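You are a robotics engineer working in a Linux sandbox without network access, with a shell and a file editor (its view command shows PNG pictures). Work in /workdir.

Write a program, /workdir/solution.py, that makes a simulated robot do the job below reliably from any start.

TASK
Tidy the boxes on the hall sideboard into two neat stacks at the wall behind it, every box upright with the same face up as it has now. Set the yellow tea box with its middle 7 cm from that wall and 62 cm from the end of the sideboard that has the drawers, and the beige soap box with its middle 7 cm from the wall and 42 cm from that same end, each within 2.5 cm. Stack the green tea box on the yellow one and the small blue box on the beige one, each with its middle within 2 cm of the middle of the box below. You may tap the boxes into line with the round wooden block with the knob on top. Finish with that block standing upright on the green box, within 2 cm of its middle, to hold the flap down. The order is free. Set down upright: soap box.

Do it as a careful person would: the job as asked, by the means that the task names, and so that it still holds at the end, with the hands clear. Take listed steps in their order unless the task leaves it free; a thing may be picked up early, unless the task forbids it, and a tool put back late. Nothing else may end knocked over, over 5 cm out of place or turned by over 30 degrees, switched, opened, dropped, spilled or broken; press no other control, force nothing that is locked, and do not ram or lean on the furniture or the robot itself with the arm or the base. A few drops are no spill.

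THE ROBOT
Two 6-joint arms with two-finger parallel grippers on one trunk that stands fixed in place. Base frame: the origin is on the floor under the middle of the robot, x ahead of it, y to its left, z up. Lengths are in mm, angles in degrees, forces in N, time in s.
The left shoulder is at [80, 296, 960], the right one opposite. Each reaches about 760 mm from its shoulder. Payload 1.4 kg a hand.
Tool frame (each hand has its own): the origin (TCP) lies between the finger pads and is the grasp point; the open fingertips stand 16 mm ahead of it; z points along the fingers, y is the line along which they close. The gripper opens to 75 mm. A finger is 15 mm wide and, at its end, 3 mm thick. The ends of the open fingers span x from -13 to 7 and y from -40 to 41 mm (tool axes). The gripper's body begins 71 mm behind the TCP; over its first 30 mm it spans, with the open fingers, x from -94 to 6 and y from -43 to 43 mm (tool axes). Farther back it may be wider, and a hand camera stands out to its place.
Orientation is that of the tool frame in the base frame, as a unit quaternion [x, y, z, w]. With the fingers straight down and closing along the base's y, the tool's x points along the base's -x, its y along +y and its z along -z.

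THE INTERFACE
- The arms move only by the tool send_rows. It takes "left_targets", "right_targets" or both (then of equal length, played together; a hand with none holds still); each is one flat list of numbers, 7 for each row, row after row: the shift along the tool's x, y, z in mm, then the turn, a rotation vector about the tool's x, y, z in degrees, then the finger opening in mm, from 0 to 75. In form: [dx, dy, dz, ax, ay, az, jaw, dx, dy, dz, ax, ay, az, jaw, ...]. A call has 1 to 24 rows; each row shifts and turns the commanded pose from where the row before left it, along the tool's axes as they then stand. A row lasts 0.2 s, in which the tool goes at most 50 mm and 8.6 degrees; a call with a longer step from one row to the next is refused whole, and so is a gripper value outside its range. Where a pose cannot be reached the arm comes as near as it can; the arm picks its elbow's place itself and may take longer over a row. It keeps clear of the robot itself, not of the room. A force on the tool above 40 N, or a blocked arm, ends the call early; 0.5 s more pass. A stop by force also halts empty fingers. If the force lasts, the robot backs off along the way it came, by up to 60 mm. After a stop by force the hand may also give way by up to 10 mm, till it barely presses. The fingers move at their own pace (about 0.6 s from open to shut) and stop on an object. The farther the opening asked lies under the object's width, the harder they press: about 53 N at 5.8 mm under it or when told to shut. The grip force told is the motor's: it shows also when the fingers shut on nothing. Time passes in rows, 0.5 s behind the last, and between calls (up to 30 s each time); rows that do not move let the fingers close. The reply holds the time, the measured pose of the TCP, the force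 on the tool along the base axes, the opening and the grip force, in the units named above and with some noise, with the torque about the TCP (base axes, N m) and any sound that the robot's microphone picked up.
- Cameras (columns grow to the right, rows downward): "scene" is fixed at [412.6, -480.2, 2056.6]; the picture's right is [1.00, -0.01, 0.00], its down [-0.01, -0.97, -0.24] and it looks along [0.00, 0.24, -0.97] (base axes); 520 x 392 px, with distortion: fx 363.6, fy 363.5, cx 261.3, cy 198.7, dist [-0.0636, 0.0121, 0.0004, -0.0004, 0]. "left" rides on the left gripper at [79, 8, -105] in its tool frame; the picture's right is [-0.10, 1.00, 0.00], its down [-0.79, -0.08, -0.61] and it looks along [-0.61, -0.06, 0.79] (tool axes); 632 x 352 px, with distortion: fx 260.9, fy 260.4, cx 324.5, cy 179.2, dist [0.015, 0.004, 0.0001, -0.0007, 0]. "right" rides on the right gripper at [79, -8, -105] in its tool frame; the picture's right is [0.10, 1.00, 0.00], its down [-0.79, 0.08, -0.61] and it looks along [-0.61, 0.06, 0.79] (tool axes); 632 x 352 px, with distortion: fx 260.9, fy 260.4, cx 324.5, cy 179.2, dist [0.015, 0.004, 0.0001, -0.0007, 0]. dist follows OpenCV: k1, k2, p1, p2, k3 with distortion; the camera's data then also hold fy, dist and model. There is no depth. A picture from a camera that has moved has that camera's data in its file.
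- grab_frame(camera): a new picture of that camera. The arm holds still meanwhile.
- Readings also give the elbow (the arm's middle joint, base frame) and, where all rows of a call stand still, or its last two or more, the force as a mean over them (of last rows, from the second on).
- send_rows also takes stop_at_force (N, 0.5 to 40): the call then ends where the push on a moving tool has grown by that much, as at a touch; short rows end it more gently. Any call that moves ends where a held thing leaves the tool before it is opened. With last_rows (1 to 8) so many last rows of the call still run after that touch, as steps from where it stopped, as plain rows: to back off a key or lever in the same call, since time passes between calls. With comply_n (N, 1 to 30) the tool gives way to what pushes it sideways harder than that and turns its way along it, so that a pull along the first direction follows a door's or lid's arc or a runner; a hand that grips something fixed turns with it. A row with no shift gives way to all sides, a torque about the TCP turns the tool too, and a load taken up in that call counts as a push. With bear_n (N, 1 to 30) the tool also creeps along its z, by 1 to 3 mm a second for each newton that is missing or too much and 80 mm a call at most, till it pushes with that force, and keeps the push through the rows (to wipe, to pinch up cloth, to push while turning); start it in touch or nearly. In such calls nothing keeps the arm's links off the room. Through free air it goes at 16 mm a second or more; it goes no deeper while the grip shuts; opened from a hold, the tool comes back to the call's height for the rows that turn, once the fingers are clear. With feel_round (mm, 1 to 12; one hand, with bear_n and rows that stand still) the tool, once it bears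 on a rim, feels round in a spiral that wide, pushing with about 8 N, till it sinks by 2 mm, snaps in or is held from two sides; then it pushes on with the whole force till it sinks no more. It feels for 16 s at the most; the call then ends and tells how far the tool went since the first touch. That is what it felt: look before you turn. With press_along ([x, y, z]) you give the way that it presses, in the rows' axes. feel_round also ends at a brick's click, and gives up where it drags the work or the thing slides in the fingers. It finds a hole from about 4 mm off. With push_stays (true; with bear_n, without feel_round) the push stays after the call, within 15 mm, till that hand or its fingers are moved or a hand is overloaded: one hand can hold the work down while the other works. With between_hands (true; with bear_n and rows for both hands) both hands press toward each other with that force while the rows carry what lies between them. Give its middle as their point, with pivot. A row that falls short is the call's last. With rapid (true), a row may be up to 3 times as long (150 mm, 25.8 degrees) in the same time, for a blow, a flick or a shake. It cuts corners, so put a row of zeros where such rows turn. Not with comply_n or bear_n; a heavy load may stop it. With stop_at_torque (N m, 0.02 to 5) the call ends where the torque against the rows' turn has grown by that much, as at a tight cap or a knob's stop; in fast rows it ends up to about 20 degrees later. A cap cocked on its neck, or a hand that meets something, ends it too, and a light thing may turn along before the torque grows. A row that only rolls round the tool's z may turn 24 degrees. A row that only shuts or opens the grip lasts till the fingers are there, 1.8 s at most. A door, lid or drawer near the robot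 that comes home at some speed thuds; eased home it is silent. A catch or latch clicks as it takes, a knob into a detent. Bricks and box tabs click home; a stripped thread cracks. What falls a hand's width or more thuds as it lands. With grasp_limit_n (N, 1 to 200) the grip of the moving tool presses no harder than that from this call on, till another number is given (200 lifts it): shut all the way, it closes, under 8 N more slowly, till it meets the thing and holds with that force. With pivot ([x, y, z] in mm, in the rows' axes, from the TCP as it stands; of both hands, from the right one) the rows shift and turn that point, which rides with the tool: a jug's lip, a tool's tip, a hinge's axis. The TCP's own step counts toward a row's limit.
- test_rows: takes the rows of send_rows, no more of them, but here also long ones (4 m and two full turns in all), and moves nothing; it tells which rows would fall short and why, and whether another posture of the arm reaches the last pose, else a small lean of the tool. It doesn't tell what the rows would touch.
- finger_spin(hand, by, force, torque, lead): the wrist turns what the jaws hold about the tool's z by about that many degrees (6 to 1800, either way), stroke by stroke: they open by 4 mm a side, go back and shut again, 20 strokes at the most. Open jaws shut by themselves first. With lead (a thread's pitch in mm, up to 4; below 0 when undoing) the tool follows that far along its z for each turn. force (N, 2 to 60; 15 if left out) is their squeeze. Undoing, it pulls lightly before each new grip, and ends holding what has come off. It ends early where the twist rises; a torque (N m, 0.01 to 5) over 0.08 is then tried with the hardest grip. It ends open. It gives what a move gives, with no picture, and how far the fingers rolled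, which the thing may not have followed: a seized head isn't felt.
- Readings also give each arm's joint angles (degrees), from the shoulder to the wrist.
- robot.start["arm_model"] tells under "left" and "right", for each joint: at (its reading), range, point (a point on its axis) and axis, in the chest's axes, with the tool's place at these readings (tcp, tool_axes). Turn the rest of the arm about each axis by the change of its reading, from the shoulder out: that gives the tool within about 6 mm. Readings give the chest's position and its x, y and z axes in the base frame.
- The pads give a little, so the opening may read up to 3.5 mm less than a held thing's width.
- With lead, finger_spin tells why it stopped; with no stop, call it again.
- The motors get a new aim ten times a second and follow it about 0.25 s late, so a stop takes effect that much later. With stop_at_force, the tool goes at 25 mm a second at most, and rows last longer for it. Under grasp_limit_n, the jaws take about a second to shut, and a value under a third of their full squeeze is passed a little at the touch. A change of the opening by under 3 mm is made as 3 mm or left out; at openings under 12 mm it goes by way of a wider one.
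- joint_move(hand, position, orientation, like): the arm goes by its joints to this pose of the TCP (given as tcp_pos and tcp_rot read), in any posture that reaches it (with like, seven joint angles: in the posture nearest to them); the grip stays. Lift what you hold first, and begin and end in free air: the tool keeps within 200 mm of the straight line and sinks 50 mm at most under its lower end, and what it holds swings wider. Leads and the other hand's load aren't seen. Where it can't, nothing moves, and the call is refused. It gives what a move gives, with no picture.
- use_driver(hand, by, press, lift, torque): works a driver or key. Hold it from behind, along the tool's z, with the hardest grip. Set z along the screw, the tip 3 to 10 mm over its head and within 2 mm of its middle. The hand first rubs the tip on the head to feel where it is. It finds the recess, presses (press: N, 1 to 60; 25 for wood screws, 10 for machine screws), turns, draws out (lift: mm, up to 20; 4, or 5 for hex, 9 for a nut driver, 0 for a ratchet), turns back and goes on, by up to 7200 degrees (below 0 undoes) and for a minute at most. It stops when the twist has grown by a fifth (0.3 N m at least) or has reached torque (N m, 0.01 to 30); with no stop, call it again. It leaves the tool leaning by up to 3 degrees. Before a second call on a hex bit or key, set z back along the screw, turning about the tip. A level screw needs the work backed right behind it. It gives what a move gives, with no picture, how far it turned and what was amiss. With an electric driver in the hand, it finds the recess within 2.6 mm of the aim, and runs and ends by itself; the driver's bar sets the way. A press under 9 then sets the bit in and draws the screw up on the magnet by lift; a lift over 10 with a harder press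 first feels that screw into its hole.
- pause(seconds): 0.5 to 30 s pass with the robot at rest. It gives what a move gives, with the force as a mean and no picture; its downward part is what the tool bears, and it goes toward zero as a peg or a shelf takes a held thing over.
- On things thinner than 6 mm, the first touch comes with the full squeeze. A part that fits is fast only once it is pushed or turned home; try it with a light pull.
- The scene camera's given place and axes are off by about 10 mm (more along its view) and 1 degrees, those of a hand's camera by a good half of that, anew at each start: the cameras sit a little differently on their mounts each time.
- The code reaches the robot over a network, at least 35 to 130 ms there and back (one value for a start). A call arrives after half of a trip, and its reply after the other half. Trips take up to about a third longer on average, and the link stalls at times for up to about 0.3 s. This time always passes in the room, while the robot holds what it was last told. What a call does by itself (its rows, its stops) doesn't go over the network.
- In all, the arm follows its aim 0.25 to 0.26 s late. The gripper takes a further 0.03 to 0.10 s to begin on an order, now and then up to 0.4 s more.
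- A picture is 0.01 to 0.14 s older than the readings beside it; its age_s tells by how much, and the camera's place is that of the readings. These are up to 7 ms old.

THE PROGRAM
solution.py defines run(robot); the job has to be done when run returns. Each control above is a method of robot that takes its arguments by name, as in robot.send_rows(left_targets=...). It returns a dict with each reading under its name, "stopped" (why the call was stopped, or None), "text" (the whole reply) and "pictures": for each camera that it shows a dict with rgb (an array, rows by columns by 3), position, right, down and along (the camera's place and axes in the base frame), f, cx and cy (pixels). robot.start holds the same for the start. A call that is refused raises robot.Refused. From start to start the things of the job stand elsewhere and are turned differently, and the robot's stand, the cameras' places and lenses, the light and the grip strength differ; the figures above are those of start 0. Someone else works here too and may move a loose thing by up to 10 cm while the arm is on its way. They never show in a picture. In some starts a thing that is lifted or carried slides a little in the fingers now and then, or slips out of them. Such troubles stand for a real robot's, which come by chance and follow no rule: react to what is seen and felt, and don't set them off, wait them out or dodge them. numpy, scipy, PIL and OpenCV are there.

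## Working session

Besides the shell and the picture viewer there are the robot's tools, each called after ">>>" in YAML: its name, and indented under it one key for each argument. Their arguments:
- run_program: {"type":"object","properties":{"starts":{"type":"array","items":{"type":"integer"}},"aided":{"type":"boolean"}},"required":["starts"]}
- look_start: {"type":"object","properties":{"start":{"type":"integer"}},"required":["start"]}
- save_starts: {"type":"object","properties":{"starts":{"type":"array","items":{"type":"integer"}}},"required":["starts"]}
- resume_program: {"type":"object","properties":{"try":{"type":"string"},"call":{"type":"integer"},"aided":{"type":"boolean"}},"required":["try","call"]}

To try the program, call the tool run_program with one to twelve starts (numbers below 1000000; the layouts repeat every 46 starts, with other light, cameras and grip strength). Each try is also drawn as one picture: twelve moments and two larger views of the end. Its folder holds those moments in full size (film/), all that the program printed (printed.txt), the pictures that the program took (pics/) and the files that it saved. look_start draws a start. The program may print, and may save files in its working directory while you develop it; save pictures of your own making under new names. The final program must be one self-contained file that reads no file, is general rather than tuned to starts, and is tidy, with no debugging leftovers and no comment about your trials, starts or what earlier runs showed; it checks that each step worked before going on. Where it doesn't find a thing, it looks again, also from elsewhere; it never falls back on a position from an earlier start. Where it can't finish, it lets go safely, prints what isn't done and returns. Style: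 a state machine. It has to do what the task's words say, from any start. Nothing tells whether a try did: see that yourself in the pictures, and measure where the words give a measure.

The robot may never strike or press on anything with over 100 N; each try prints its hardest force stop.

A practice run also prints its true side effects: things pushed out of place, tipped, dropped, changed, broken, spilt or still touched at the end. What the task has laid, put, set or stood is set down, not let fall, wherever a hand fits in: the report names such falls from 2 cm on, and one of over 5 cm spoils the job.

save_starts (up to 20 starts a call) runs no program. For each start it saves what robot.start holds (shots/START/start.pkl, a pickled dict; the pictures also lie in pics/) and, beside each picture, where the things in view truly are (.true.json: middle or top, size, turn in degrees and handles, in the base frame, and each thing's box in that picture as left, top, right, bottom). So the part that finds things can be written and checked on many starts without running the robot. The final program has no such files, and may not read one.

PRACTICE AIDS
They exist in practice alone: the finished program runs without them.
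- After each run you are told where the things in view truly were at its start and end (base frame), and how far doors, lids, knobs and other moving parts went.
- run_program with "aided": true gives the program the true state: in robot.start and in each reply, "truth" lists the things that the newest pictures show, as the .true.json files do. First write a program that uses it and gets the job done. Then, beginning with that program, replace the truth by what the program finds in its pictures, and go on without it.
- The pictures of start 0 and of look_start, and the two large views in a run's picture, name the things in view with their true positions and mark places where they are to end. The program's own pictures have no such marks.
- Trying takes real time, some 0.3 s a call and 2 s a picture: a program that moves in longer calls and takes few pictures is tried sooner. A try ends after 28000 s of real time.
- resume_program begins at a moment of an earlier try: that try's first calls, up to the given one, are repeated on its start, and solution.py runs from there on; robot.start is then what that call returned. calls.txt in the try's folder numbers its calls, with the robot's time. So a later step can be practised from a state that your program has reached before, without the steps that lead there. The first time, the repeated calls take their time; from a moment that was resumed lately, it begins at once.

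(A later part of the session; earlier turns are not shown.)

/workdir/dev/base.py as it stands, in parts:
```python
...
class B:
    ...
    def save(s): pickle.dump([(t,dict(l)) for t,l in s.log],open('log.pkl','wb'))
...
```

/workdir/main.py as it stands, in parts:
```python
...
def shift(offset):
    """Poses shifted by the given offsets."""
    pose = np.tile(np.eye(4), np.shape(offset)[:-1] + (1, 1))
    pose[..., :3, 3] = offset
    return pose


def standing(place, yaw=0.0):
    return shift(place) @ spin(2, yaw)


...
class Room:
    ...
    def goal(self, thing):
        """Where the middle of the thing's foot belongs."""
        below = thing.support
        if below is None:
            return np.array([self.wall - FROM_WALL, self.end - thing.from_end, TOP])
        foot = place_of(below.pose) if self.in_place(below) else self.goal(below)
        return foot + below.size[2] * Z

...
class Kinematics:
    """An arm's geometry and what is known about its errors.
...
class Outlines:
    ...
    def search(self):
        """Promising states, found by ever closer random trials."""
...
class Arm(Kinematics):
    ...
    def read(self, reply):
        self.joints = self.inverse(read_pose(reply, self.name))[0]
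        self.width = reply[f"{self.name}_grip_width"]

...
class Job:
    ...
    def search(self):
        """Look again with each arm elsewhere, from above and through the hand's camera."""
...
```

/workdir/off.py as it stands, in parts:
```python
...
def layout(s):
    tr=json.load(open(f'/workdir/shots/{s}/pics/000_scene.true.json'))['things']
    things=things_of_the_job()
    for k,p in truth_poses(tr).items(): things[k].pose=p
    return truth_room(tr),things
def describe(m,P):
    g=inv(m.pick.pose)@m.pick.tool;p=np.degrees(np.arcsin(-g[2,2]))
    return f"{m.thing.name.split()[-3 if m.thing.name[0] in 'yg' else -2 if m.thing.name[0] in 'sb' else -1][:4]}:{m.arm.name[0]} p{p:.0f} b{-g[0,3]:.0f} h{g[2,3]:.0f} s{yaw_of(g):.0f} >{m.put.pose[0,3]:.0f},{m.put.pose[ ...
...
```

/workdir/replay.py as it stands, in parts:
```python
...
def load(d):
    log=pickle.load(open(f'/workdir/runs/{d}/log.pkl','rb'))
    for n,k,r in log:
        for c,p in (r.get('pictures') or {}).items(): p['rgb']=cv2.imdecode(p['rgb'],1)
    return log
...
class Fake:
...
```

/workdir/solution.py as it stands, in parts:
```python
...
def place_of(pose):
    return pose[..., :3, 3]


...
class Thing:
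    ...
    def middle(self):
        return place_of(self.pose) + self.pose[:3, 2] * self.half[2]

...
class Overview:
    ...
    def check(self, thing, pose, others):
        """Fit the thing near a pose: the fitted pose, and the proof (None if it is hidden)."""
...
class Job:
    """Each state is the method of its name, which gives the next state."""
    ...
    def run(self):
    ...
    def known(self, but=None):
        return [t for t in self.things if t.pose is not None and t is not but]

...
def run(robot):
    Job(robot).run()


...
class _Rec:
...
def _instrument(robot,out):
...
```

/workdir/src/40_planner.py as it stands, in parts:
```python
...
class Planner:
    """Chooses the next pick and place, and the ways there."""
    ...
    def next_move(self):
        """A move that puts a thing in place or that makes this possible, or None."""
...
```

>>> run_program:
  starts: [0,2,6,11,12,13,14,15,16,17,18,19]
  aided: true

```text
start 0: the program ran to its end; ended at 342 s after 202 calls; force stops 0; side effects: none; picture: runs/013_start0/film.png
truly, at the start (base frame, mm): camomile box middle [458.0, -328.0, 926.0], turned -180.0 degrees; hall sideboard top [530.0, -150.0, 890.0], turned -180.0 degrees; mint tea box middle [455.0, -202.0, 926.0], turned -180.0 degrees; laundry soap bar middle [585.0, -21.0, 920.0], turned -90.0 degrees; dye box middle [462.0, 111.0, 940.0], turned -90.0 degrees; grater pusher middle [424.0, -102.0, 941.0], turned 11.0 degrees; hall bulb drawer middle [465.0, 150.0, 731.0], slid to 0.0 (shut 0.0, open 210.0); moth paper box middle [423.0, -409.0, 560.0], turned -92.0 degrees; moth paper box middle [482.0, -404.0, 560.0], turned -91.0 degrees; hall cupboard left door middle [356.0, -252.0, 482.0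], turned to 0.0 degrees (shut 0.0, open 105.0); hall linen drawer middle [465.0, 150.0, 498.0], slid to 0.0 (shut 0.0, open 210.0); hall cupboard right door middle [356.0, -552.0, 482.0], turned to 0.0 degrees (shut 0.0, open 105.0)
truly, at the end (base frame, mm): camomile box middle [677.0, -207.0, 926.0], turned -178.0 degrees; hall sideboard top [530.0, -150.0, 890.0], turned -180.0 degrees; mint tea box middle [677.0, -206.0, 998.0], turned -179.0 degrees; laundry soap bar middle [673.0, -6.0, 920.0], turned -180.0 degrees; dye box middle [669.0, 8.0, 1000.0], turned -179.0 degrees; grater pusher middle [679.0, -204.0, 1085.0], turned 15.0 degrees
truly, parts that move: hall bulb drawer slides from 0 (shut) to 210 (open) mm: 0 at the start, 0 to 0 on the way, 0 at the end; hall cupboard left door turns from 0 (shut) to 105 (open) degrees: 0 at the start, 0 to 0 on the way, 0 at the end; hall linen drawer slides from 0 (shut) to 210 (open) mm: 0 at the start, 0 to 0 on the way, 0 at the end; hall cupboard right door turns from 0 (shut) to 105 (open) degrees: 0 at the start, 0 to 0 on the way, 0 at the end
soap* soap blue gree* yell gree bloc t=342.1

start 2: the program ran to its end; ended at 357 s after 205 calls; force stops 0; side effects: none; picture: runs/013_start2/film.png
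truly, at the start (base frame, mm): camomile box middle [456.0, -260.0, 926.0], turned -180.0 degrees; hall sideboard top [530.0, -100.0, 890.0], turned -180.0 degrees; mint tea box middle [483.0, -181.0, 926.0], turned -180.0 degrees; laundry soap bar middle [405.0, 147.0, 920.0], turned -90.0 degrees; dye box middle [468.0, 181.0, 940.0], turned -90.0 degrees; grater pusher middle [397.0, -88.0, 941.0], turned -150.0 degrees; hall bulb drawer middle [465.0, 200.0, 731.0], slid to 0.0 (shut 0.0, open 210.0); moth paper box middle [423.0, -359.0, 560.0], turned -92.0 degrees; moth paper box middle [482.0, -354.0, 560.0], turned -91.0 degrees; hall cupboard right door middle [356.0, -502.0, 482.0], turned to 0.0 degrees (shut 0.0, open 105.0); hall cupboard left door middle [356.0, -202.0, 482.0], turned to 0.0 degrees (shut 0.0, open 105.0)
truly, at the end (base frame, mm): camomile box middle [674.0, -161.0, 926.0], turned -180.0 degrees; hall sideboard top [530.0, -100.0, 890.0], turned -180.0 degrees; mint tea box middle [673.0, -162.0, 998.0], turned 180.0 degrees; laundry soap bar middle [679.0, 41.0, 920.0], turned 0.0 degrees; dye box middle [681.0, 41.0, 1000.0], turned -179.0 degrees; grater pusher middle [673.0, -162.0, 1085.0], turned -179.0 degrees; hall bulb drawer middle [465.0, 200.0, 731.0], slid to 0.0 (shut 0.0, open 210.0)
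truly, parts that move: hall bulb drawer slides from 0 (shut) to 210 (open) mm: 0 at the start, 0 to 0 on the way, 0 at the end; hall cupboard right door turns from 0 (shut) to 105 (open) degrees: 0 at the start, 0 to 0 on the way, 0 at the end; hall cupboard left door turns from 0 (shut) to 105 (open) degrees: 0 at the start, 0 to 0 on the way, 0 at the end; hall linen drawer slides from 0 (shut) to 210 (open) mm: 0 at the start, 0 to 0 on the way, 0 at the end
blue* soap blue gree* yell gree bloc t=356.6

start 6: the program ran to its end; ended at 413 s after 235 calls; force stops 0; side effects: none; picture: runs/013_start6/film.png
truly, at the start (base frame, mm): camomile box middle [484.0, -178.0, 926.0], turned -180.0 degrees; hall sideboard top [530.0, 0.0, 890.0], turned -180.0 degrees; mint tea box middle [452.0, -69.0, 926.0], turned -180.0 degrees; laundry soap bar middle [530.0, 181.0, 920.0], turned -90.0 degrees; dye box middle [468.0, 267.0, 940.0], turned -90.0 degrees; grater pusher middle [544.0, 80.0, 941.0], turned 148.0 degrees; hall bulb drawer middle [465.0, 300.0, 731.0], slid to 0.0 (shut 0.0, open 210.0); moth paper box middle [423.0, -259.0, 560.0], turned -92.0 degrees; moth paper box middle [482.0, -254.0, 560.0], turned -91.0 degrees; hall linen drawer middle [465.0, 300.0, 498.0], slid to 0.0 (shut 0.0, open 210.0); hall cupboard left door middle [356.0, -102.0, 482.0], turned to 0.0 degrees (shut 0.0, open 105.0); hall cupboard right door middle [356.0, -402.0, 482.0], turned to 0.0 degrees (shut 0.0, open 105.0)
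truly, at the end (base frame, mm): camomile box middle [676.0, -59.0, 926.0], turned -179.0 degrees; hall sideboard top [530.0, 0.0, 890.0], turned -180.0 degrees; mint tea box middle [674.0, -62.0, 998.0], turned -180.0 degrees; laundry soap bar middle [674.0, 138.0, 920.0], turned 0.0 degrees; dye box middle [672.0, 137.0, 1000.0], turned 0.0 degrees; grater pusher middle [675.0, -67.0, 1085.0], turned 124.0 degrees; hall light switch middle [250.0, -719.0, 1150.0], turned to 8.0 degrees (shut -8.0, open 8.0)
truly, parts that move: hall bulb drawer slides from 0 (shut) to 210 (open) mm: 0 at the start, 0 to 0 on the way, 0 at the end; hall linen drawer slides from 0 (shut) to 210 (open) mm: 0 at the start, 0 to 0 on the way, 0 at the end; hall cupboard left door turns from 0 (shut) to 105 (open) degrees: 0 at the start, 0 to 0 on the way, 0 at the end; hall cupboard right door turns from 0 (shut) to 105 (open) degrees: 0 at the start, 0 to 0 on the way, 0 at the end; hall light switch turns from -8 (shut) to 8 (open) degrees: 8 at the start, 8 to 8 on the way, 8 at the end
blue* soap blue gree* yell gree bloc* bloc t=413.4

start 11: the program ran to its end; ended at 422 s after 245 calls; force stops 0; side effects: none; picture: runs/013_start11/film.png
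truly, at the start (base frame, mm): camomile box middle [480.0, -201.0, 926.0], turned -180.0 degrees; hall sideboard top [530.0, 0.0, 890.0], turned -180.0 degrees; mint tea box middle [477.0, -90.0, 926.0], turned -180.0 degrees; laundry soap bar middle [584.0, 179.0, 920.0], turned -90.0 degrees; dye box middle [475.0, 264.0, 940.0], turned -90.0 degrees; grater pusher middle [548.0, 15.0, 941.0], turned 117.0 degrees; hall bulb drawer middle [465.0, 300.0, 731.0], slid to 0.0 (shut 0.0, open 210.0); moth paper box middle [423.0, -259.0, 560.0], turned -92.0 degrees; moth paper box middle [482.0, -254.0, 560.0], turned -91.0 degrees; hall linen drawer middle [465.0, 300.0, 498.0], slid to 0.0 (shut 0.0, open 210.0); hall cupboard left door middle [356.0, -102.0, 482.0], turned to 0.0 degrees (shut 0.0, open 105.0); hall cupboard right door middle [356.0, -402.0, 482.0], turned to 0.0 degrees (shut 0.0, open 105.0)
truly, at the end (base frame, mm): camomile box middle [678.0, -58.0, 926.0], turned -180.0 degrees; hall sideboard top [530.0, 0.0, 890.0], turned -180.0 degrees; mint tea box middle [676.0, -59.0, 998.0], turned -180.0 degrees; laundry soap bar middle [676.0, 137.0, 920.0], turned 0.0 degrees; dye box middle [677.0, 135.0, 1000.0], turned 1.0 degrees; grater pusher middle [678.0, -61.0, 1085.0], turned 130.0 degrees
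truly, parts that move: hall bulb drawer slides from 0 (shut) to 210 (open) mm: 0 at the start, 0 to 0 on the way, 0 at the end; hall linen drawer slides from 0 (shut) to 210 (open) mm: 0 at the start, 0 to 0 on the way, 0 at the end; hall cupboard left door turns from 0 (shut) to 105 (open) degrees: 0 at the start, 0 to 0 on the way, 0 at the end; hall cupboard right door turns from 0 (shut) to 105 (open) degrees: 0 at the start, 0 to 0 on the way, 0 at the end; hall light switch turns from -8 (shut) to 8 (open) degrees: 8 at the start, 8 to 8 on the way, 8 at the end
soap* soap blue* blue gree* yell gree bloc* bloc t=422.1

start 12: the program ran to its end; ended at 406 s after 225 calls; force stops 0; side effects: none; picture: runs/013_start12/film.png
truly, at the start (base frame, mm): camomile box middle [475.0, -260.0, 926.0], turned -180.0 degrees; hall sideboard top [530.0, -100.0, 890.0], turned -180.0 degrees; mint tea box middle [482.0, -158.0, 926.0], turned -180.0 degrees; laundry soap bar middle [530.0, 164.0, 920.0], turned -90.0 degrees; dye box middle [462.0, 169.0, 940.0], turned -90.0 degrees; grater pusher middle [491.0, -30.0, 941.0], turned -144.0 degrees; hall bulb drawer middle [465.0, 200.0, 731.0], slid to 0.0 (shut 0.0, open 210.0); hall cupboard right door middle [356.0, -502.0, 482.0], turned to 0.0 degrees (shut 0.0, open 105.0); hall linen drawer middle [465.0, 200.0, 498.0], slid to 0.0 (shut 0.0, open 210.0)
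truly, at the end (base frame, mm): camomile box middle [676.0, -158.0, 926.0], turned -179.0 degrees; hall sideboard top [530.0, -100.0, 890.0], turned -180.0 degrees; mint tea box middle [676.0, -158.0, 998.0], turned -179.0 degrees; laundry soap bar middle [676.0, 42.0, 920.0], turned 0.0 degrees; dye box middle [675.0, 41.0, 1000.0], turned 1.0 degrees; grater pusher middle [674.0, -158.0, 1085.0], turned -141.0 degrees
truly, parts that move: hall bulb drawer slides from 0 (shut) to 210 (open) mm: 0 at the start, 0 to 0 on the way, 0 at the end; hall cupboard right door turns from 0 (shut) to 105 (open) degrees: 0 at the start, 0 to 0 on the way, 0 at the end; hall linen drawer slides from 0 (shut) to 210 (open) mm: 0 at the start, 0 to 0 on the way, 0 at the end
blue* soap* soap blue gree* yell gree bloc t=406.3

start 13: the program ran to its end; ended at 401 s after 228 calls; force stops 0; side effects: none; picture: runs/013_start13/film.png
truly, at the start (base frame, mm): camomile box middle [469.0, -259.0, 926.0], turned -180.0 degrees; hall sideboard top [530.0, -100.0, 890.0], turned -180.0 degrees; mint tea box middle [470.0, -180.0, 926.0], turned -180.0 degrees; laundry soap bar middle [439.0, 51.0, 920.0], turned -90.0 degrees; dye box middle [462.0, 168.0, 940.0], turned -90.0 degrees; grater pusher middle [405.0, -91.0, 941.0], turned 38.0 degrees; hall bulb drawer middle [465.0, 200.0, 731.0], slid to 0.0 (shut 0.0, open 210.0); hall cupboard right door middle [356.0, -502.0, 482.0], turned to 0.0 degrees (shut 0.0, open 105.0); hall linen drawer middle [465.0, 200.0, 498.0], slid to 0.0 (shut 0.0, open 210.0)
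truly, at the end (base frame, mm): camomile box middle [679.0, -160.0, 926.0], turned -179.0 degrees; hall sideboard top [530.0, -100.0, 890.0], turned -180.0 degrees; mint tea box middle [681.0, -161.0, 998.0], turned -180.0 degrees; laundry soap bar middle [679.0, 42.0, 920.0], turned 0.0 degrees; dye box middle [681.0, 40.0, 1000.0], turned -1.0 degrees; grater pusher middle [684.0, -160.0, 1085.0], turned 35.0 degrees; hall bulb drawer middle [465.0, 200.0, 731.0], slid to 0.0 (shut 0.0, open 210.0)
truly, parts that move: hall bulb drawer slides from 0 (shut) to 210 (open) mm: 0 at the start, 0 to 0 on the way, 0 at the end; hall cupboard right door turns from 0 (shut) to 105 (open) degrees: 0 at the start, 0 to 0 on the way, 0 at the end; hall linen drawer slides from 0 (shut) to 210 (open) mm: 0 at the start, 0 to 0 on the way, 0 at the end
blue* soap blue bloc* gree* yell gree bloc t=401.1

start 14: the program ran to its end; ended at 415 s after 247 calls; force stops 0; side effects: none; picture: runs/013_start14/film.png
truly, at the start (base frame, mm): camomile box middle [470.0, -173.0, 926.0], turned -180.0 degrees; mint tea box middle [485.0, -96.0, 926.0], turned -180.0 degrees; laundry soap bar middle [561.0, 159.0, 920.0], turned -90.0 degrees; dye box middle [478.0, 262.0, 940.0], turned -90.0 degrees; grater pusher middle [531.0, 9.0, 941.0], turned 51.0 degrees; hall bulb drawer middle [465.0, 300.0, 731.0], slid to 0.0 (shut 0.0, open 210.0); moth paper box middle [423.0, -259.0, 560.0], turned -92.0 degrees; moth paper box middle [482.0, -254.0, 560.0], turned -91.0 degrees; hall linen drawer middle [465.0, 300.0, 498.0], slid to 0.0 (shut 0.0, open 210.0); hall cupboard left door middle [356.0, -102.0, 482.0], turned to 0.0 degrees (shut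 0.0, open 105.0); hall cupboard right door middle [356.0, -402.0, 482.0], turned to 0.0 degrees (shut 0.0, open 105.0)
truly, at the end (base frame, mm): camomile box middle [678.0, -58.0, 926.0], turned -179.0 degrees; hall sideboard top [530.0, 0.0, 890.0], turned -180.0 degrees; mint tea box middle [680.0, -58.0, 998.0], turned -179.0 degrees; laundry soap bar middle [671.0, 139.0, 920.0], turned 1.0 degrees; dye box middle [670.0, 138.0, 1000.0], turned 0.0 degrees; grater pusher middle [681.0, -57.0, 1085.0], turned 66.0 degrees; hall bulb drawer middle [465.0, 300.0, 731.0], slid to 0.0 (shut 0.0, open 210.0)
truly, parts that move: hall bulb drawer slides from 0 (shut) to 210 (open) mm: 0 at the start, 0 to 0 on the way, 0 at the end; hall linen drawer slides from 0 (shut) to 210 (open) mm: 0 at the start, 0 to 0 on the way, 0 at the end; hall cupboard left door turns from 0 (shut) to 105 (open) degrees: 0 at the start, 0 to 0 on the way, 0 at the end; hall cupboard right door turns from 0 (shut) to 105 (open) degrees: 0 at the start, 0 to 0 on the way, 0 at the end; hall light switch turns from -8 (shut) to 8 (open) degrees: 8 at the start, 8 to 8 on the way, 8 at the end
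soap* soap blue* blue bloc* gree* yell gree bloc t=415.2

start 15: the program ran to its end; ended at 380 s after 229 calls; force stops 0; side effects: none; picture: runs/013_start15/film.png
truly, at the start (base frame, mm): camomile box middle [479.0, -156.0, 926.0], turned -180.0 degrees; hall sideboard top [530.0, 0.0, 890.0], turned -180.0 degrees; mint tea box middle [457.0, -67.0, 926.0], turned -180.0 degrees; laundry soap bar middle [556.0, 177.0, 920.0], turned -90.0 degrees; dye box middle [476.0, 279.0, 940.0], turned -90.0 degrees; grater pusher middle [356.0, 126.0, 941.0], turned -5.0 degrees; hall bulb drawer middle [465.0, 300.0, 731.0], slid to 0.0 (shut 0.0, open 210.0); moth paper box middle [423.0, -259.0, 560.0], turned -92.0 degrees; moth paper box middle [482.0, -254.0, 560.0], turned -91.0 degrees; hall linen drawer middle [465.0, 300.0, 498.0], slid to 0.0 (shut 0.0, open 210.0); hall cupboard left door middle [356.0, -102.0, 482.0], turned to 0.0 degrees (shut 0.0, open 105.0); hall cupboard right door middle [356.0, -402.0, 482.0], turned to 0.0 degrees (shut 0.0, open 105.0)
truly, at the end (base frame, mm): camomile box middle [679.0, -55.0, 926.0], turned -180.0 degrees; hall sideboard top [530.0, 0.0, 890.0], turned -180.0 degrees; mint tea box middle [679.0, -54.0, 998.0], turned 180.0 degrees; laundry soap bar middle [677.0, 136.0, 920.0], turned 0.0 degrees; dye box middle [678.0, 135.0, 1000.0], turned 0.0 degrees; grater pusher middle [680.0, -53.0, 1085.0], turned -48.0 degrees; hall bulb drawer middle [465.0, 300.0, 731.0], slid to 0.0 (shut 0.0, open 210.0)
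truly, parts that move: hall bulb drawer slides from 0 (shut) to 210 (open) mm: 0 at the start, 0 to 0 on the way, 0 at the end; hall linen drawer slides from 0 (shut) to 210 (open) mm: 0 at the start, 0 to 0 on the way, 0 at the end; hall cupboard left door turns from 0 (shut) to 105 (open) degrees: 0 at the start, 0 to 0 on the way, 0 at the end; hall cupboard right door turns from 0 (shut) to 105 (open) degrees: 0 at the start, 0 to 0 on the way, 0 at the end
soap* soap blue* blue gree* yell gree bloc t=380.1

start 16: the program ran to its end; ended at 386 s after 229 calls; force stops 0; side effects: none; picture: runs/013_start16/film.png
truly, at the start (base frame, mm): camomile box middle [459.0, -216.0, 926.0], turned -180.0 degrees; hall sideboard top [530.0, 0.0, 890.0], turned -180.0 degrees; mint tea box middle [485.0, -78.0, 926.0], turned -180.0 degrees; laundry soap bar middle [567.0, 76.0, 920.0], turned -90.0 degrees; dye box middle [477.0, 262.0, 940.0], turned -90.0 degrees; grater pusher middle [430.0, -2.0, 941.0], turned 92.0 degrees; hall bulb drawer middle [465.0, 300.0, 731.0], slid to 0.0 (shut 0.0, open 210.0); moth paper box middle [423.0, -259.0, 560.0], turned -92.0 degrees; moth paper box middle [482.0, -254.0, 560.0], turned -91.0 degrees; hall linen drawer middle [465.0, 300.0, 498.0], slid to 0.0 (shut 0.0, open 210.0); hall cupboard left door middle [356.0, -102.0, 482.0], turned to 0.0 degrees (shut 0.0, open 105.0); hall cupboard right door middle [356.0, -402.0, 482.0], turned to 0.0 degrees (shut 0.0, open 105.0)
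truly, at the end (base frame, mm): camomile box middle [674.0, -60.0, 926.0], turned -179.0 degrees; hall sideboard top [530.0, 0.0, 890.0], turned -180.0 degrees; mint tea box middle [675.0, -62.0, 998.0], turned 180.0 degrees; laundry soap bar middle [674.0, 137.0, 920.0], turned -1.0 degrees; dye box middle [676.0, 135.0, 1000.0], turned -1.0 degrees; grater pusher middle [673.0, -58.0, 1085.0], turned 97.0 degrees
truly, parts that move: hall bulb drawer slides from 0 (shut) to 210 (open) mm: 0 at the start, 0 to 0 on the way, 0 at the end; hall linen drawer slides from 0 (shut) to 210 (open) mm: 0 at the start, 0 to 0 on the way, 0 at the end; hall cupboard left door turns from 0 (shut) to 105 (open) degrees: 0 at the start, 0 to 0 on the way, 0 at the end; hall cupboard right door turns from 0 (shut) to 105 (open) degrees: 0 at the start, 0 to 0 on the way, 0 at the end
soap* soap SLID@57[ 7.3 23.2 -1.3] blue* blue gree* yell SLID@157[ 2.2 18.6 -1.7] gree bloc t=386.1

start 17: the program ran to its end; ended at 396 s after 230 calls; force stops 0; side effects: none; picture: runs/013_start17/film.png
truly, at the start (base frame, mm): camomile box middle [488.0, -273.0, 926.0], turned -180.0 degrees; hall sideboard top [530.0, -100.0, 890.0], turned -180.0 degrees; mint tea box middle [457.0, -182.0, 926.0], turned -180.0 degrees; laundry soap bar middle [541.0, 142.0, 920.0], turned -90.0 degrees; dye box middle [475.0, 144.0, 940.0], turned -90.0 degrees; grater pusher middle [412.0, -84.0, 941.0], turned 173.0 degrees; hall bulb drawer middle [465.0, 200.0, 731.0], slid to 0.0 (shut 0.0, open 210.0); hall linen drawer middle [465.0, 200.0, 498.0], slid to 0.0 (shut 0.0, open 210.0); hall cupboard right door middle [356.0, -502.0, 482.0], turned to 0.0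 degrees (shut 0.0, open 105.0); hall cupboard left door middle [356.0, -202.0, 482.0], turned to 0.0 degrees (shut 0.0, open 105.0)
truly, at the end (base frame, mm): camomile box middle [672.0, -158.0, 926.0], turned -178.0 degrees; hall sideboard top [530.0, -100.0, 890.0], turned -180.0 degrees; mint tea box middle [671.0, -158.0, 998.0], turned -178.0 degrees; laundry soap bar middle [675.0, 43.0, 920.0], turned 0.0 degrees; dye box middle [676.0, 42.0, 1000.0], turned 0.0 degrees; grater pusher middle [673.0, -157.0, 1085.0], turned -179.0 degrees; hall bulb drawer middle [465.0, 200.0, 731.0], slid to 0.0 (shut 0.0, open 210.0)
truly, parts that move: hall bulb drawer slides from 0 (shut) to 210 (open) mm: 0 at the start, 0 to 0 on the way, 0 at the end; hall linen drawer slides from 0 (shut) to 210 (open) mm: 0 at the start, 0 to 0 on the way, 0 at the end; hall cupboard right door turns from 0 (shut) to 105 (open) degrees: 0 at the start, 0 to 0 on the way, 0 at the end; hall cupboard left door turns from 0 (shut) to 105 (open) degrees: 0 at the start, 0 to 0 on the way, 0 at the end
blue* soap* soap blue gree* yell gree bloc t=396.1

start 18: the program did not end by itself; ended at 247 s after 146 calls; force stops 0; side effects: none; picture: runs/013_start18/film.png
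truly, at the start (base frame, mm): camomile box middle [454.0, -87.0, 926.0], turned -180.0 degrees; hall sideboard top [530.0, 100.0, 890.0], turned -180.0 degrees; mint tea box middle [462.0, 46.0, 926.0], turned -180.0 degrees; laundry soap bar middle [523.0, 173.0, 920.0], turned -90.0 degrees; dye box middle [451.0, 377.0, 940.0], turned -90.0 degrees; grater pusher middle [370.0, 139.0, 941.0], turned 52.0 degrees; hall bulb drawer middle [465.0, 400.0, 731.0], slid to 0.0 (shut 0.0, open 210.0); hall cupboard right door middle [356.0, -302.0, 482.0], turned to 0.0 degrees (shut 0.0, open 105.0); hall linen drawer middle [465.0, 400.0, 498.0], slid to 0.0 (shut 0.0, open 210.0)
truly, at the end (base frame, mm): camomile box middle [674.0, 36.0, 926.0], turned 180.0 degrees; hall sideboard top [530.0, 100.0, 890.0], turned -180.0 degrees; mint tea box middle [669.0, 33.0, 998.0], turned 178.0 degrees; laundry soap bar middle [679.0, 242.0, 920.0], turned 1.0 degrees; dye box middle [681.0, 242.0, 1000.0], turned -180.0 degrees; grater pusher middle [370.0, 139.0, 941.0], turned 52.0 degrees
truly, parts that move: hall bulb drawer slides from 0 (shut) to 210 (open) mm: 0 at the start, 0 to 0 on the way, 0 at the end; hall cupboard right door turns from 0 (shut) to 105 (open) degrees: 0 at the start, 0 to 0 on the way, 0 at the end; hall linen drawer slides from 0 (shut) to 210 (open) mm: 0 at the start, 0 to 0 on the way, 0 at the end; hall light switch turns from -8 (shut) to 8 (open) degrees: 8 at the start, 8 to 8 on the way, 8 at the end

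start 19: the program ran to its end; ended at 399 s after 226 calls; force stops 0; side effects: none; picture: runs/013_start19/film.png
truly, at the start (base frame, mm): camomile box middle [466.0, -275.0, 926.0], turned -180.0 degrees; hall sideboard top [530.0, -100.0, 890.0], turned -180.0 degrees; mint tea box middle [465.0, -178.0, 926.0], turned -180.0 degrees; laundry soap bar middle [528.0, -75.0, 920.0], turned -90.0 degrees; dye box middle [462.0, 173.0, 940.0], turned -90.0 degrees; grater pusher middle [456.0, 39.0, 941.0], turned 6.0 degrees; hall bulb drawer middle [465.0, 200.0, 731.0], slid to 0.0 (shut 0.0, open 210.0); hall cupboard right door middle [356.0, -502.0, 482.0], turned to 0.0 degrees (shut 0.0, open 105.0); hall linen drawer middle [465.0, 200.0, 498.0], slid to 0.0 (shut 0.0, open 210.0)
truly, at the end (base frame, mm): camomile box middle [676.0, -159.0, 926.0], turned -179.0 degrees; hall sideboard top [530.0, -100.0, 890.0], turned -180.0 degrees; mint tea box middle [677.0, -158.0, 998.0], turned -179.0 degrees; laundry soap bar middle [682.0, 38.0, 920.0], turned 0.0 degrees; dye box middle [685.0, 37.0, 1000.0], turned -1.0 degrees; grater pusher middle [681.0, -158.0, 1085.0], turned 4.0 degrees; hall bulb drawer middle [465.0, 200.0, 731.0], slid to 0.0 (shut 0.0, open 210.0)
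truly, parts that move: hall bulb drawer slides from 0 (shut) to 210 (open) mm: 0 at the start, 0 to 0 on the way, 0 at the end; hall cupboard right door turns from 0 (shut) to 105 (open) degrees: 0 at the start, 0 to 0 on the way, 0 at the end; hall linen drawer slides from 0 (shut) to 210 (open) mm: 0 at the start, 0 to 0 on the way, 0 at the end
soap blue* bloc* blue gree* yell gree bloc t=398.6
```

```bash
cd /workdir; ls runs/013_start18; cat runs/013_start18/printed.txt | tail -20; tail -3 runs/013_start18/calls.txt | cut -c1-300; tail -5 runs/013_start18/out.txt | cut -c1-200; echo; grep -v chk runs/013_start0/out.txt | awk '/APPROACH blue/{p=1} p{print} p&&/SURVEY ->/{exit}' | cut -c1-200
```

```text
calls.txt
film
film.png
out.txt
pics
printed.txt
solution.py
144 245.9 s send_rows
145 246.7 s joint_move
146 246.7 s grab_frame
[100 169.2] APPROACH -> GRASP 
[101 172.0]    go l 10 [412.8 -81.7 924.9] err [ 1.1 -1.2  1. ] F [1.3, -3.1, 1.3] w 74.5 0.0
[102 172.0]    loc l sc0.90 n290 soap0.87 blue0.75 yell0.94 e[-0.1  0.1  0. ] y-0 tilt 0/0
[103 174.5]    go l 2 [412.1 -82.1 923.1] err [ 0.6 -0.5 -1. ] F [-0.5, -1.5, -0.1] w 60.5 12.9
[103 174.5] GRASP

[ 67 106.4] CHOOSE -> APPROACH blue:r p18 b18 h75 s0 [448.8 112.1 890. ]>[655.4  -5.1 950. ] z18 c8
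[ 68 113.5]    go r 21 [ 449.5   75.8 1023.7] err [ 0.3 -1.   1.2] F [-5.5, -2.1, -0.7] w 57.0 0.1
[ 70 113.5]    loc r sc0.90 n135 blue0.94 e[0.  0.7 0. ] y0 tilt 0/0
[ 71 116.0]    go r 5 [ 448.4   79.4 1012. ] err [-0.  -1.2  1. ] F [0.0, 0.1, 0.7] w 57.0 0.0
[ 72 116.0]    loc r sc0.93 n166 blue0.95 e[-1.5 -0.2  0. ] y-0 tilt 0/0
[ 72 116.0] APPROACH -> GRASP 
[ 73 118.4]    go r 8 [447.   91.9 966.7] err [ 0.5 -1.6  1.8] F [-1.7, -1.5, -0.4] w 57.0 0.0
[ 74 118.4]    loc r sc0.94 n269 blue0.95 e[-2.2 -0.3  0. ] y-2 tilt 0/0
[ 75 121.8]    go r 2 [445.3  91.9 966.4] err [ 0.4 -1.4  1.7] F [0.7, 0.4, 0.6] w 25.1 14.3
[ 75 121.8] GRASP -> LIFT 
[ 76 123.5]    go r 6 [445.   91.5 979.9] err [-0.2 -0.4 -4.5] F [3.8, 1.8, 0.5] w 25.1 14.8
[ 76 123.5] LIFT -> CARRY 
[ 77 123.5]    held sc0.73 n114 [ 0.   0.3 -0.1 -0.8  1.6 -0. ]
[ 77 123.5]    loc r sc0.93 n159  e[-2.6  0.2  0.8] y-1 tilt 2/1
[ 80 133.3]    go r 36 [ 541.2   -2.6 1044.1] err [-2.1  0.8  1.1] F [1.7, 1.0, -0.5] w 25.1 14.3
[ 80 133.3] CARRY -> CARRY True [655.4  -5.1 950. ] grip[-21.1   0.3  74.9] p20
[ 81 133.3]    held sc0.74 n114 [ 0.2  0.1  0.1 -0.1  0.7 -0.1]
[ 81 133.3]    loc r sc0.56 n33  e[ 2.4 -8.8  1.6] y-1 tilt 1/2
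[ 83 137.4]    go r 8 [ 632.5   -3.5 1047.7] err [-2.   0.9  4.7] F [-14.6, -9.3, -5.0] w 25.1 14.5
[ 83 137.4] CARRY -> CARRY True [655.4  -5.1 950. ] grip[-20.9   0.4  75. ] p20
[ 84 137.4]    held sc0.73 n114 [ 0.1 -0.   0.   0.   0.2 -0.1]
[ 84 137.4]    loc r sc0.06 n8  e[ 2.7 -9.1  0.6] y-2 tilt 1/2
[ 85 137.4] CARRY -> SET_DOWN True [655.4  -5.1 950. ] grip[-20.9   0.4  75. ] p21
[ 86 140.5]    go r 6 [ 633.9   -3.  1028.5] err [-0.6  1.5 -0.5] F [-0.3, 0.8, 0.0] w 25.1 14.3
[ 87 142.1]    go r 5 [ 635.2   -1.5 1027.7] err [0.6 2.9 4.6] F [-1.5, -0.1, 0.2] w 25.1 14.6
[ 88 143.9]    go r 6 [ 636.4   -1.9 1027. ] err [1.8 2.5 7.9] F [-0.8, -0.9, -0.4] w 25.1 14.2
[ 88 143.9] SET_DOWN -> RELEASE 
[ 89 145.2]    go r 2 [ 635.    -2.7 1024.2] err [0.4 1.7 5.2] F [-0.4, 1.0, 0.4] w 58.3 0.1
[ 90 147.4]    go r 8 [ 579.3   -1.8 1037.3] err [ 0.4 -0.2 -8. ] F [-1.6, -1.7, -1.7] w 58.3 0.1
[ 91 147.4]    loc r sc0.84 n130 soap0.74 blue0.96 e[ 2.7 -4.9  0. ] y-4 tilt 0/0
[ 91 147.4] RELEASE -> WITHDRAW 
[ 92 151.6]    go r 17 [ 255.1 -301.  1075.2] err [-0.4  0.1 -0.9] F [-0.4, -1.2, 0.4] w 58.3 0.0
[ 93 152.3] WITHDRAW -> SURVEY 
[ 94 152.3] SURVEY -> CHOOSE soap e[ 0.7 -2.1  0. ] y-1 tilt 0/0 | blue e[ 1.3 -1.6  0. ] y0 tilt 0/0 | yell e[-0.1 -1.4  0. ] y-1 tilt 0/0 | gree e[ 0.3 -1.   0. ] y-0 tilt 0/0 | bloc e[-0.1 -1.6  0.
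```

```bash
cd /workdir && export OMP_NUM_THREADS=1; cat off.py; free -m; ulimit -a | grep -i -E "mem|cpu"; tail -c 600 runs/013_start18/printed.txt; ls runs/013_start18/pics | tail -3; awk '{print $1,$2,$4}' runs/013_start18/calls.txt | awk 'NR>1{d=$2-p; if(d>7) print $0, d} {p=$2}'
```

```text
import json,pickle,sys,time
from main import *
np.set_printoptions(precision=1,suppress=True,linewidth=190)
NAMES={'laun':0,'dye ':1,'camo':2,'mint':3,'grat':4}
def truth_poses(tr):
    return {NAMES[t['name'][:4]]:standing([*t['centre'][:2],t['foot_top_z'][0]],t['yaw']) for t in tr if t['name'][:4] in NAMES}
def truth_room(tr):
    dr=[t for t in tr if 'drawer' in t['name']][0]['centre'];return Room(dr[0]+285,dr[1]+260)
def layout(s):
    tr=json.load(open(f'/workdir/shots/{s}/pics/000_scene.true.json'))['things']
    things=things_of_the_job()
    for k,p in truth_poses(tr).items(): things[k].pose=p
    return truth_room(tr),things
def describe(m,P):
    g=inv(m.pick.pose)@m.pick.tool;p=np.degrees(np.arcsin(-g[2,2]))
    return f"{m.thing.name.split()[-3 if m.thing.name[0] in 'yg' else -2 if m.thing.name[0] in 'sb' else -1][:4]}:{m.arm.name[0]} p{p:.0f} b{-g[0,3]:.0f} h{g[2,3]:.0f} s{yaw_of(g):.0f} >{m.put.pose[0,3]:.0f},{m.put.pose[1,3]:.0f},{wrap(yaw_of(m.put.pose)):.0f} z{P.route(m.arm,m.thing,g,shift(HOVER*Z)@m.pick.pose,m.put.pose)[0][2][2,3]-TOP:.0f} c{m.cost:.0f}"
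def sim(s,rng=None,shove=False):
    room,things=layout(s);arms=[Kinematics(h,shift([79,8*k,-105])) for h,k in(('left',1),('right',-1))]
    if rng is not None:
        for a in arms:
            a.errors[:6]=rng.normal(size=6)*[.7,.7,.7,3.5,1.5,1]
            q=a.inverse(pointing((450,-250*a.side,1000),0,60))[0];a.errors[6:9]=place_of(a.chain(q)[2])-place_of(a.tool_at(q))
    if shove:
        while True:
            t=things[rng.integers(5)];a=rng.uniform(0,6.3);old=t.pose;t.pose=standing(place_of(old)+rng.uniform(40,100)*np.array([np.cos(a),np.sin(a),0]),yaw_of(old)+rng.uniform(-20,20));sk=apply(t.pose,t.skin())
            if min(o.distance(sk).min() for o in things if o is not t)>10 and sk[:,0].min()>room.wall-415: break
            t.pose=old
    P=Planner(room,things,arms);out=[];t0=time.time()
    for k in range(13):
        if all(room.in_place(t) for t in things): break
        m=P.next_move()
        if m is None: out.append('STUCK');break
        out.append(describe(m,P));m.thing.pose=m.put.pose
        if P.transit(m.arm,m.put.outside(),m.arm.tool_at(m.arm.home),m.thing.opening) is None: out.append('NOHOME')
    return f"{s:2d} {'OK ' if all(room.in_place(t) for t in things) else 'BAD'} n={len(out)} {time.time()-t0:.0f}s  "+' | '.join(out)
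if __name__=='__main__':
    for s in sys.argv[1:]: print(sim(int(s)),flush=True)
               total        used        free      shared  buff/cache   available
Mem:            3984         272        3793          13          85        3712
Swap:              0           0           0
max locked memory           (kbytes, -l) 8192
max memory size             (kbytes, -m) unlimited
cpu time                   (seconds, -t) unlimited
virtual memory              (kbytes, -v) unlimited
164_left.png
167_scene.json
167_scene.png
72 126.5 send_rows 10.2
96 166.7 send_rows 7.5
119 207.2 send_rows 8.4
```

```bash
cd /workdir && export OMP_NUM_THREADS=1; cat > mem.py <<'E'
from off import *
import resource,tracemalloc
room,things=layout(18);arms=[Kinematics(h,shift([79,8*k,-105])) for h,k in(('left',1),('right',-1))]
for t in things[:4]: t.pose=standing(room.goal(t)-4*X)
P=Planner(room,things,arms);t0=time.time();m=P.next_move();print(describe(m,P),time.time()-t0,resource.getrusage(0).ru_maxrss/1e3,'MB')
E
python mem.py; dmesg 2>/dev/null | tail -3; cat /sys/fs/cgroup/memory.events /sys/fs/cgroup/memory.max /sys/fs/cgroup/memory.peak 2>/dev/null
```

```text
bloc:l p12 b0 h72 s-0 >668,40,-30 z18 c10 11.538755893707275 945.584 MB
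```

```bash
cd /workdir && cat > stat.py <<'E'
import sys,re,glob
for d in sorted(sum((glob.glob(f'runs/{p}_start*') for p in sys.argv[1:]),[])):
    try: L=open(d+'/out.txt').read().split('\n')
    except: continue
    o=[];cur=last=None
    for l in L:
        m=re.search(r'APPROACH (\w+):(\w)',l)
        if m: cur=m[1]+':'+m[2]
        m=re.search(r'loc \w \S+ (n\d+)?.*e\[(.*?)\] y',l)
        if m: last=[round(float(x)) for x in m[2].split()]
        if 'CARRY -> SET_DOWN True' in l: o.append(f'{cur} {last[0]:3d}{last[1]:3d}{last[2]:3d}')
    print(f'{d[5:]:12s}',' | '.join(o))
E
python stat.py 012 013
```

```text
012_start1   soap:l   4 -1 29 | blue:l  -2  3  6 | yell:l   0  3 -2 | gree:l   2  4  1 | bloc:l   5  5  1
012_start10  soap:l   0  0  7 | blue:l   0  0  2 | yell:r   2  0  2 | gree:r   4  0  1 | bloc:r  -3 -3  1
012_start24  soap:l  -1  4  8 | blue:l  -1  2  1 | yell:r   2  4  1 | gree:r   2  1  1 | bloc:r   2  4  0
012_start3   soap:l  -2 -1  4 | blue:l   2  0  2 | yell:r   2  3  2 | gree:r   5  1  2 | bloc:r  -1  4 -5
012_start32  soap:l  -2 -2  6 | blue:l   0  2  1 | yell:r   0 -3  2 | gree:r   1 -1  1 | bloc:r  -1  3 -1
012_start4   soap:l  -2  1  4 | blue:l  -1  3  3 | yell:r   0 -1  2 | gree:r   3 -1  1 | bloc:r   0  0 -1
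012_start5   soap:l  -2 -5  4 | blue:l  -1  1  2 | yell:l   3 -2 -1 | gree:l   3 -2  1 | bloc:l   4 -1  0
012_start7   soap:l   0  2  3 | blue:l   4  2  1 | yell:r   2  4  5 | gree:r   3  1  3 | bloc:r   2  0  1
012_start8   soap:l   3 -2  2 | blue:l   5  4  3 | yell:r  -1  1  5 | gree:r   0  0  1 | bloc:r   0  0 -1
012_start9   soap:l  -2 -2  7 | blue:l   2  1  2 | yell:r   2  1  4 | gree:r   3  0  1 | bloc:r   0  3  1
013_start0   soap:r   2 -4 -1 | blue:r   3 -9  1 | yell:r   3 -2  0 | gree:r   1 -2  3 | bloc:r   0 -4 -2
013_start11  soap:l   0  2  2 | blue:l   3  2  2 | yell:r   1  1  2 | gree:r   1  2 -1 | bloc:r   0  1  0
013_start12  soap:l  -2 -1  0 | blue:l   0  3  2 | yell:r   1  1 -1 | gree:r   1 -2  0 | bloc:r  -2 -3  1
013_start13  soap:l  -1 -1  3 | blue:l  -2  1  2 | yell:r   0  2 -1 | gree:r   4 -1  4 | bloc:r  -4  2  1
013_start14  soap:l   2  1  2 | blue:l   2  3  2 | yell:r   2  1  4 | gree:r   4 -1  2 | bloc:r  -1 -1  2
013_start15  soap:l   0  4  2 | blue:l   2  3  3 | yell:r   1 -3  3 | gree:r   1 -2  3 | bloc:r   1 -2 -3
013_start16  soap:l   1  2  1 | blue:l   2  3  3 | yell:r  -1  2 -1 | gree:r   3 -1  1 | bloc:r   0 -3  0
013_start17  soap:l  -2 -2  1 | blue:l   1  3  2 | yell:r   3 -2  0 | gree:r   7 -3  2 | bloc:r   0  1  1
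013_start18  soap:l  -1 -3  3 | blue:l   0 -2  4
013_start19  soap:l  -4  1  2 | blue:l   1  3  1 | yell:r   3  2  1 | gree:r   3 -2  4 | bloc:r  -4 -2  1
013_start2   soap:l  -1 -2  4 | blue:l  -1  2  2 | yell:r   1  0  1 | gree:r   3 -2  3 | bloc:r   4 -1  1
013_start6   soap:l   2  1  5 | blue:l   4  2  1 | yell:r   3  0  4 | gree:r   3  0  0 | bloc:r   2  1  0
```

```bash
cd /workdir && export OMP_NUM_THREADS=1; python replay.py 013_start0 77:loc 81:loc 84:loc 91:loc; grep "loc r" runs/013_start0/out.txt | head -30 | cut -c1-200
```

```text
[ 13  22.1]    loc r sc0.84 n367 soap0.79 blue0.85 yell0.95 gree0.84 bloc0.58 [ -1.6  -0.7  -0.3  -0.9  -1.1   2.9 -19.8   0.7  -1.9   1.4   0.   -2.1   8.1   2.6  -8.8  -0.2  -0.    0.7]
[ 15  24.6]    loc r sc0.89 n505 soap0.85 yell0.95 gree0.95 bloc0.56 [ -0.3  -0.   -0.3  -0.3  -0.5   3.5 -18.4  -3.2  -0.4  -0.3   0.3  -3.   10.5   3.8  -7.4   0.2  -1.2   0.9]
[ 17  27.9]    loc r sc0.87 n424 soap0.82 blue0.81 yell0.95 gree0.94 bloc0.59 [  0.    0.   -0.4  -0.3   0.1   3.7 -18.8  -3.1  -1.1   0.4  -0.3  -3.1   9.5   3.1  -8.   -0.1  -0.7   0.8]
[ 23  37.3]    loc r sc0.85 n368 soap0.75 blue0.91 e[1.9 0.2 0. ] y0 tilt 0/0
[ 25  40.5]    loc r sc0.87 n352 soap0.79 blue0.87 e[1.9 0.3 0. ] y0 tilt 0/0
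[ 27  43.0]    loc r sc0.82 n364 soap0.72 blue0.81 e[1.6 0.2 0. ] y1 tilt 0/0
[ 30  47.4]    loc r sc0.91 n238 blue0.86 e[2.1 0.3 1. ] y-0 tilt 0/0
[ 34  56.8]    loc r sc0.89 n88  e[-1.4 -0.1  3.1] y0 tilt 0/1
[ 41  66.7]    loc r sc0.77 n332 soap0.70 blue0.97 bloc0.41 e[ 2.2 -2.   0. ] y0 tilt 0/0
[ 47  77.1]    loc r sc0.87 n312 soap0.96 blue0.94 bloc0.56 e[ 1.7 -0.6  0. ] y2 tilt 0/0
[ 49  79.5]    loc r sc0.85 n290 soap0.95 blue0.95 bloc0.49 e[ 2.2 -2.2  0. ] y1 tilt 0/0
[ 52  83.3]    loc r sc0.94 n204 soap0.94 blue0.88 e[ 2.4 -2.7  0. ] y0 tilt 0/0
[ 55  87.7]    loc r sc0.91 n122 blue0.90 e[ 2.4 -1.2  1.3] y1 tilt 1/1
[ 58  92.6]    loc r sc0.90 n87  e[ 1.7 -3.5 -0.6] y0 tilt 0/0
[ 64 101.2]    loc r sc0.91 n156 soap0.92 e[ 2.7 -3.1  0. ] y-0 tilt 0/0
[ 70 113.5]    loc r sc0.90 n135 blue0.94 e[0.  0.7 0. ] y0 tilt 0/0
[ 72 116.0]    loc r sc0.93 n166 blue0.95 e[-1.5 -0.2  0. ] y-0 tilt 0/0
[ 74 118.4]    loc r sc0.94 n269 blue0.95 e[-2.2 -0.3  0. ] y-2 tilt 0/0
[ 77 123.5]    loc r sc0.93 n159  e[-2.6  0.2  0.8] y-1 tilt 2/1
[ 81 133.3]    loc r sc0.56 n33  e[ 2.4 -8.8  1.6] y-1 tilt 1/2
[ 84 137.4]    loc r sc0.06 n8  e[ 2.7 -9.1  0.6] y-2 tilt 1/2
[ 91 147.4]    loc r sc0.84 n130 soap0.74 blue0.96 e[ 2.7 -4.9  0. ] y-4 tilt 0/0
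[ 97 160.8]    loc r sc0.82 n457 soap0.50 yell0.83 gree0.96 bloc0.66 e[ 1.1 -1.   0. ] y-0 tilt 0/0
[ 99 163.6]    loc r sc0.83 n463 soap0.40 yell0.82 gree0.98 bloc0.64 e[ 1.1 -1.3  0. ] y-0 tilt 0/0
[101 166.8]    loc r sc0.84 n323 soap0.86 yell0.82 gree0.95 bloc0.72 e[ 0.4 -0.5  0. ] y0 tilt 0/0
[104 170.9]    loc r sc0.75 n309 soap0.86 blue0.88 yell0.82 bloc0.58 e[ 1.7 -0.2  0.3] y-0 tilt 1/0
[108 179.9]    loc r sc0.73 n124 bloc0.60 e[ 1.5 -0.8  3.1] y-1 tilt 0/1
[114 188.9]    loc r sc0.79 n367 blue0.87 gree0.96 bloc0.45 e[ 2.1 -0.6  0. ] y-0 tilt 0/0
[120 197.8]    loc r sc0.80 n375 soap0.71 blue0.76 yell0.92 gree0.88 bloc0.71 e[ 3.1 -1.8  0. ] y-0 tilt 0/0
[122 200.4]    loc r sc0.89 n353 soap0.78 blue0.76 yell0.94 gree0.79 bloc0.79 e[ 3.2 -1.6  0. ] y-0 tilt 0/0
```

View /workdir/pics/a.png

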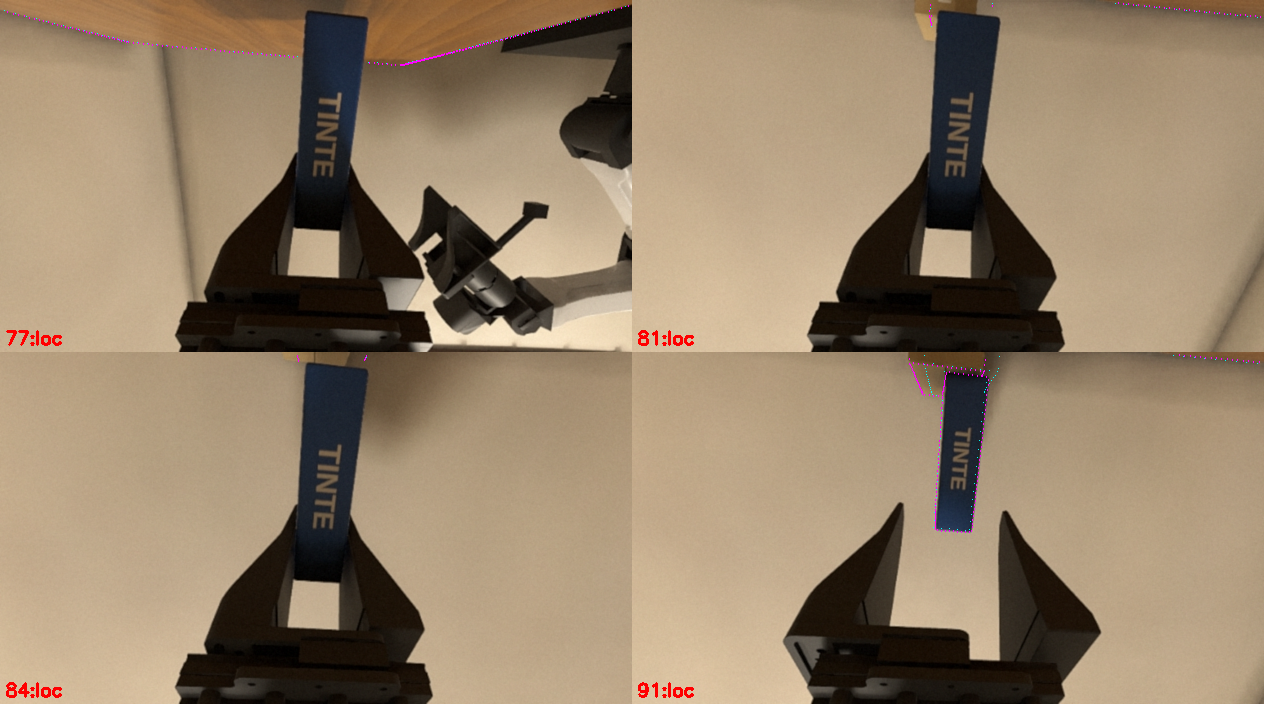

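```bash
cd /workdir && export OMP_NUM_THREADS=1; cp solution.py sol_013.py; cat > tscene.py <<'E'
import sys,pickle,io,importlib
import numpy as np
S=importlib.import_module('sol_013'); sys.modules['solution']=S
import replay
from sol_013 import *
for d in sys.argv[1:]:
    R=S._Rec(replay.Fake(replay.load(d),10**6));J,b=S._instrument(R,io.StringIO())
    f=S.Job.overview;o=[]
    def g(self,f=f):
        ov=f(self)
        if self.grip is not None and self.stages>0:
            t=self.thing;T=R.truth[J.things.index(t)];true=np.array(T['centre'])+np.array([J.room.wall,J.room.end,0])-R.corner
            p,proof=ov.check(t,t.pose,self.known(t));e0=t.middle()-true;e1=e0+place_of(p)-place_of(t.pose)
            o.append((J.things.index(t),t.pose[2,3]>930,proof or 0,*e0,*e1[:2]))
        return ov
    S.Job.overview=g
    try: J.run()
    except replay.End: pass
    S.Job.overview=f
    np.save(f'/tmp/ts_{d}.npy',o)
E
(python tscene.py 013_start0 013_start2 013_start6 013_start11 013_start12 & python tscene.py 013_start13 013_start14 013_start15 013_start16 013_start17; wait); python - <<'E'
import numpy as np,glob
np.set_printoptions(precision=1,suppress=True,linewidth=200)
A=np.vstack([np.load(f) for f in sorted(glob.glob('/tmp/ts_*.npy'))])
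for k in range(5):
    for hi in (0,1):
        B=A[(A[:,0]==k)&(A[:,1]==hi)]
        if not len(B): continue
        ok=B[:,2]>.6;C=B[ok]
        print(k,hi,len(B),ok.sum(),'proof',np.round(np.percentile(B[:,2],[10,50,90])*100),'before rms',np.sqrt((C[:,3:6]**2).mean(0)),'max',abs(C[:,3:5]).max(0,initial=0),'after mean',C[:,6:].mean(0),'rms',np.sqrt((C[:,6:]**2).mean(0)),'max',abs(C[:,6:]).max(0,initial=0))
E
```

```text
0 0 17 0 proof [ 0.  0. 54.] before rms [nan nan nan] max [0. 0.] after mean [nan nan] rms [nan nan] max [0. 0.]
1 0 9 1 proof [ 0.  0. 17.] before rms [1.4 0.2 0.4] max [1.4 0.2] after mean [ 2.  -0.2] rms [2.  0.2] max [2.  0.2]
1 1 20 17 proof [48. 75. 92.] before rms [2.1 3.5 1.6] max [3.4 9.1] after mean [ 1.8 -0.2] rms [2.9 1.1] max [7.5 2.5]
2 0 10 4 proof [ 0. 25. 70.] before rms [4.  0.7 2.2] max [5.2 1.3] after mean [1.2 0.1] rms [1.4 0.4] max [2.5 0.7]
3 0 10 3 proof [ 0.  0. 81.] before rms [2.6 2.3 1.6] max [3.5 3.1] after mean [ 1.5 -1.1] rms [1.5 1.4] max [1.6 1.8]
3 1 20 16 proof [57. 74. 90.] before rms [3.5 0.8 2.3] max [6.6 1.5] after mean [ 0.7 -0.4] rms [1.1 1.2] max [2.  2.2]
4 0 6 0 proof [0. 0. 0.] before rms [nan nan nan] max [0. 0.] after mean [nan nan] rms [nan nan] max [0. 0.]
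4 1 20 0 proof [0. 0. 0.] before rms [nan nan nan] max [0. 0.] after mean [nan nan] rms [nan nan] max [0. 0.]<stdin>:9: RuntimeWarning: Mean of empty slice.
numpy/_core/_methods.py:136: RuntimeWarning: invalid value encountered in divide
  ret = um.true_divide(
```

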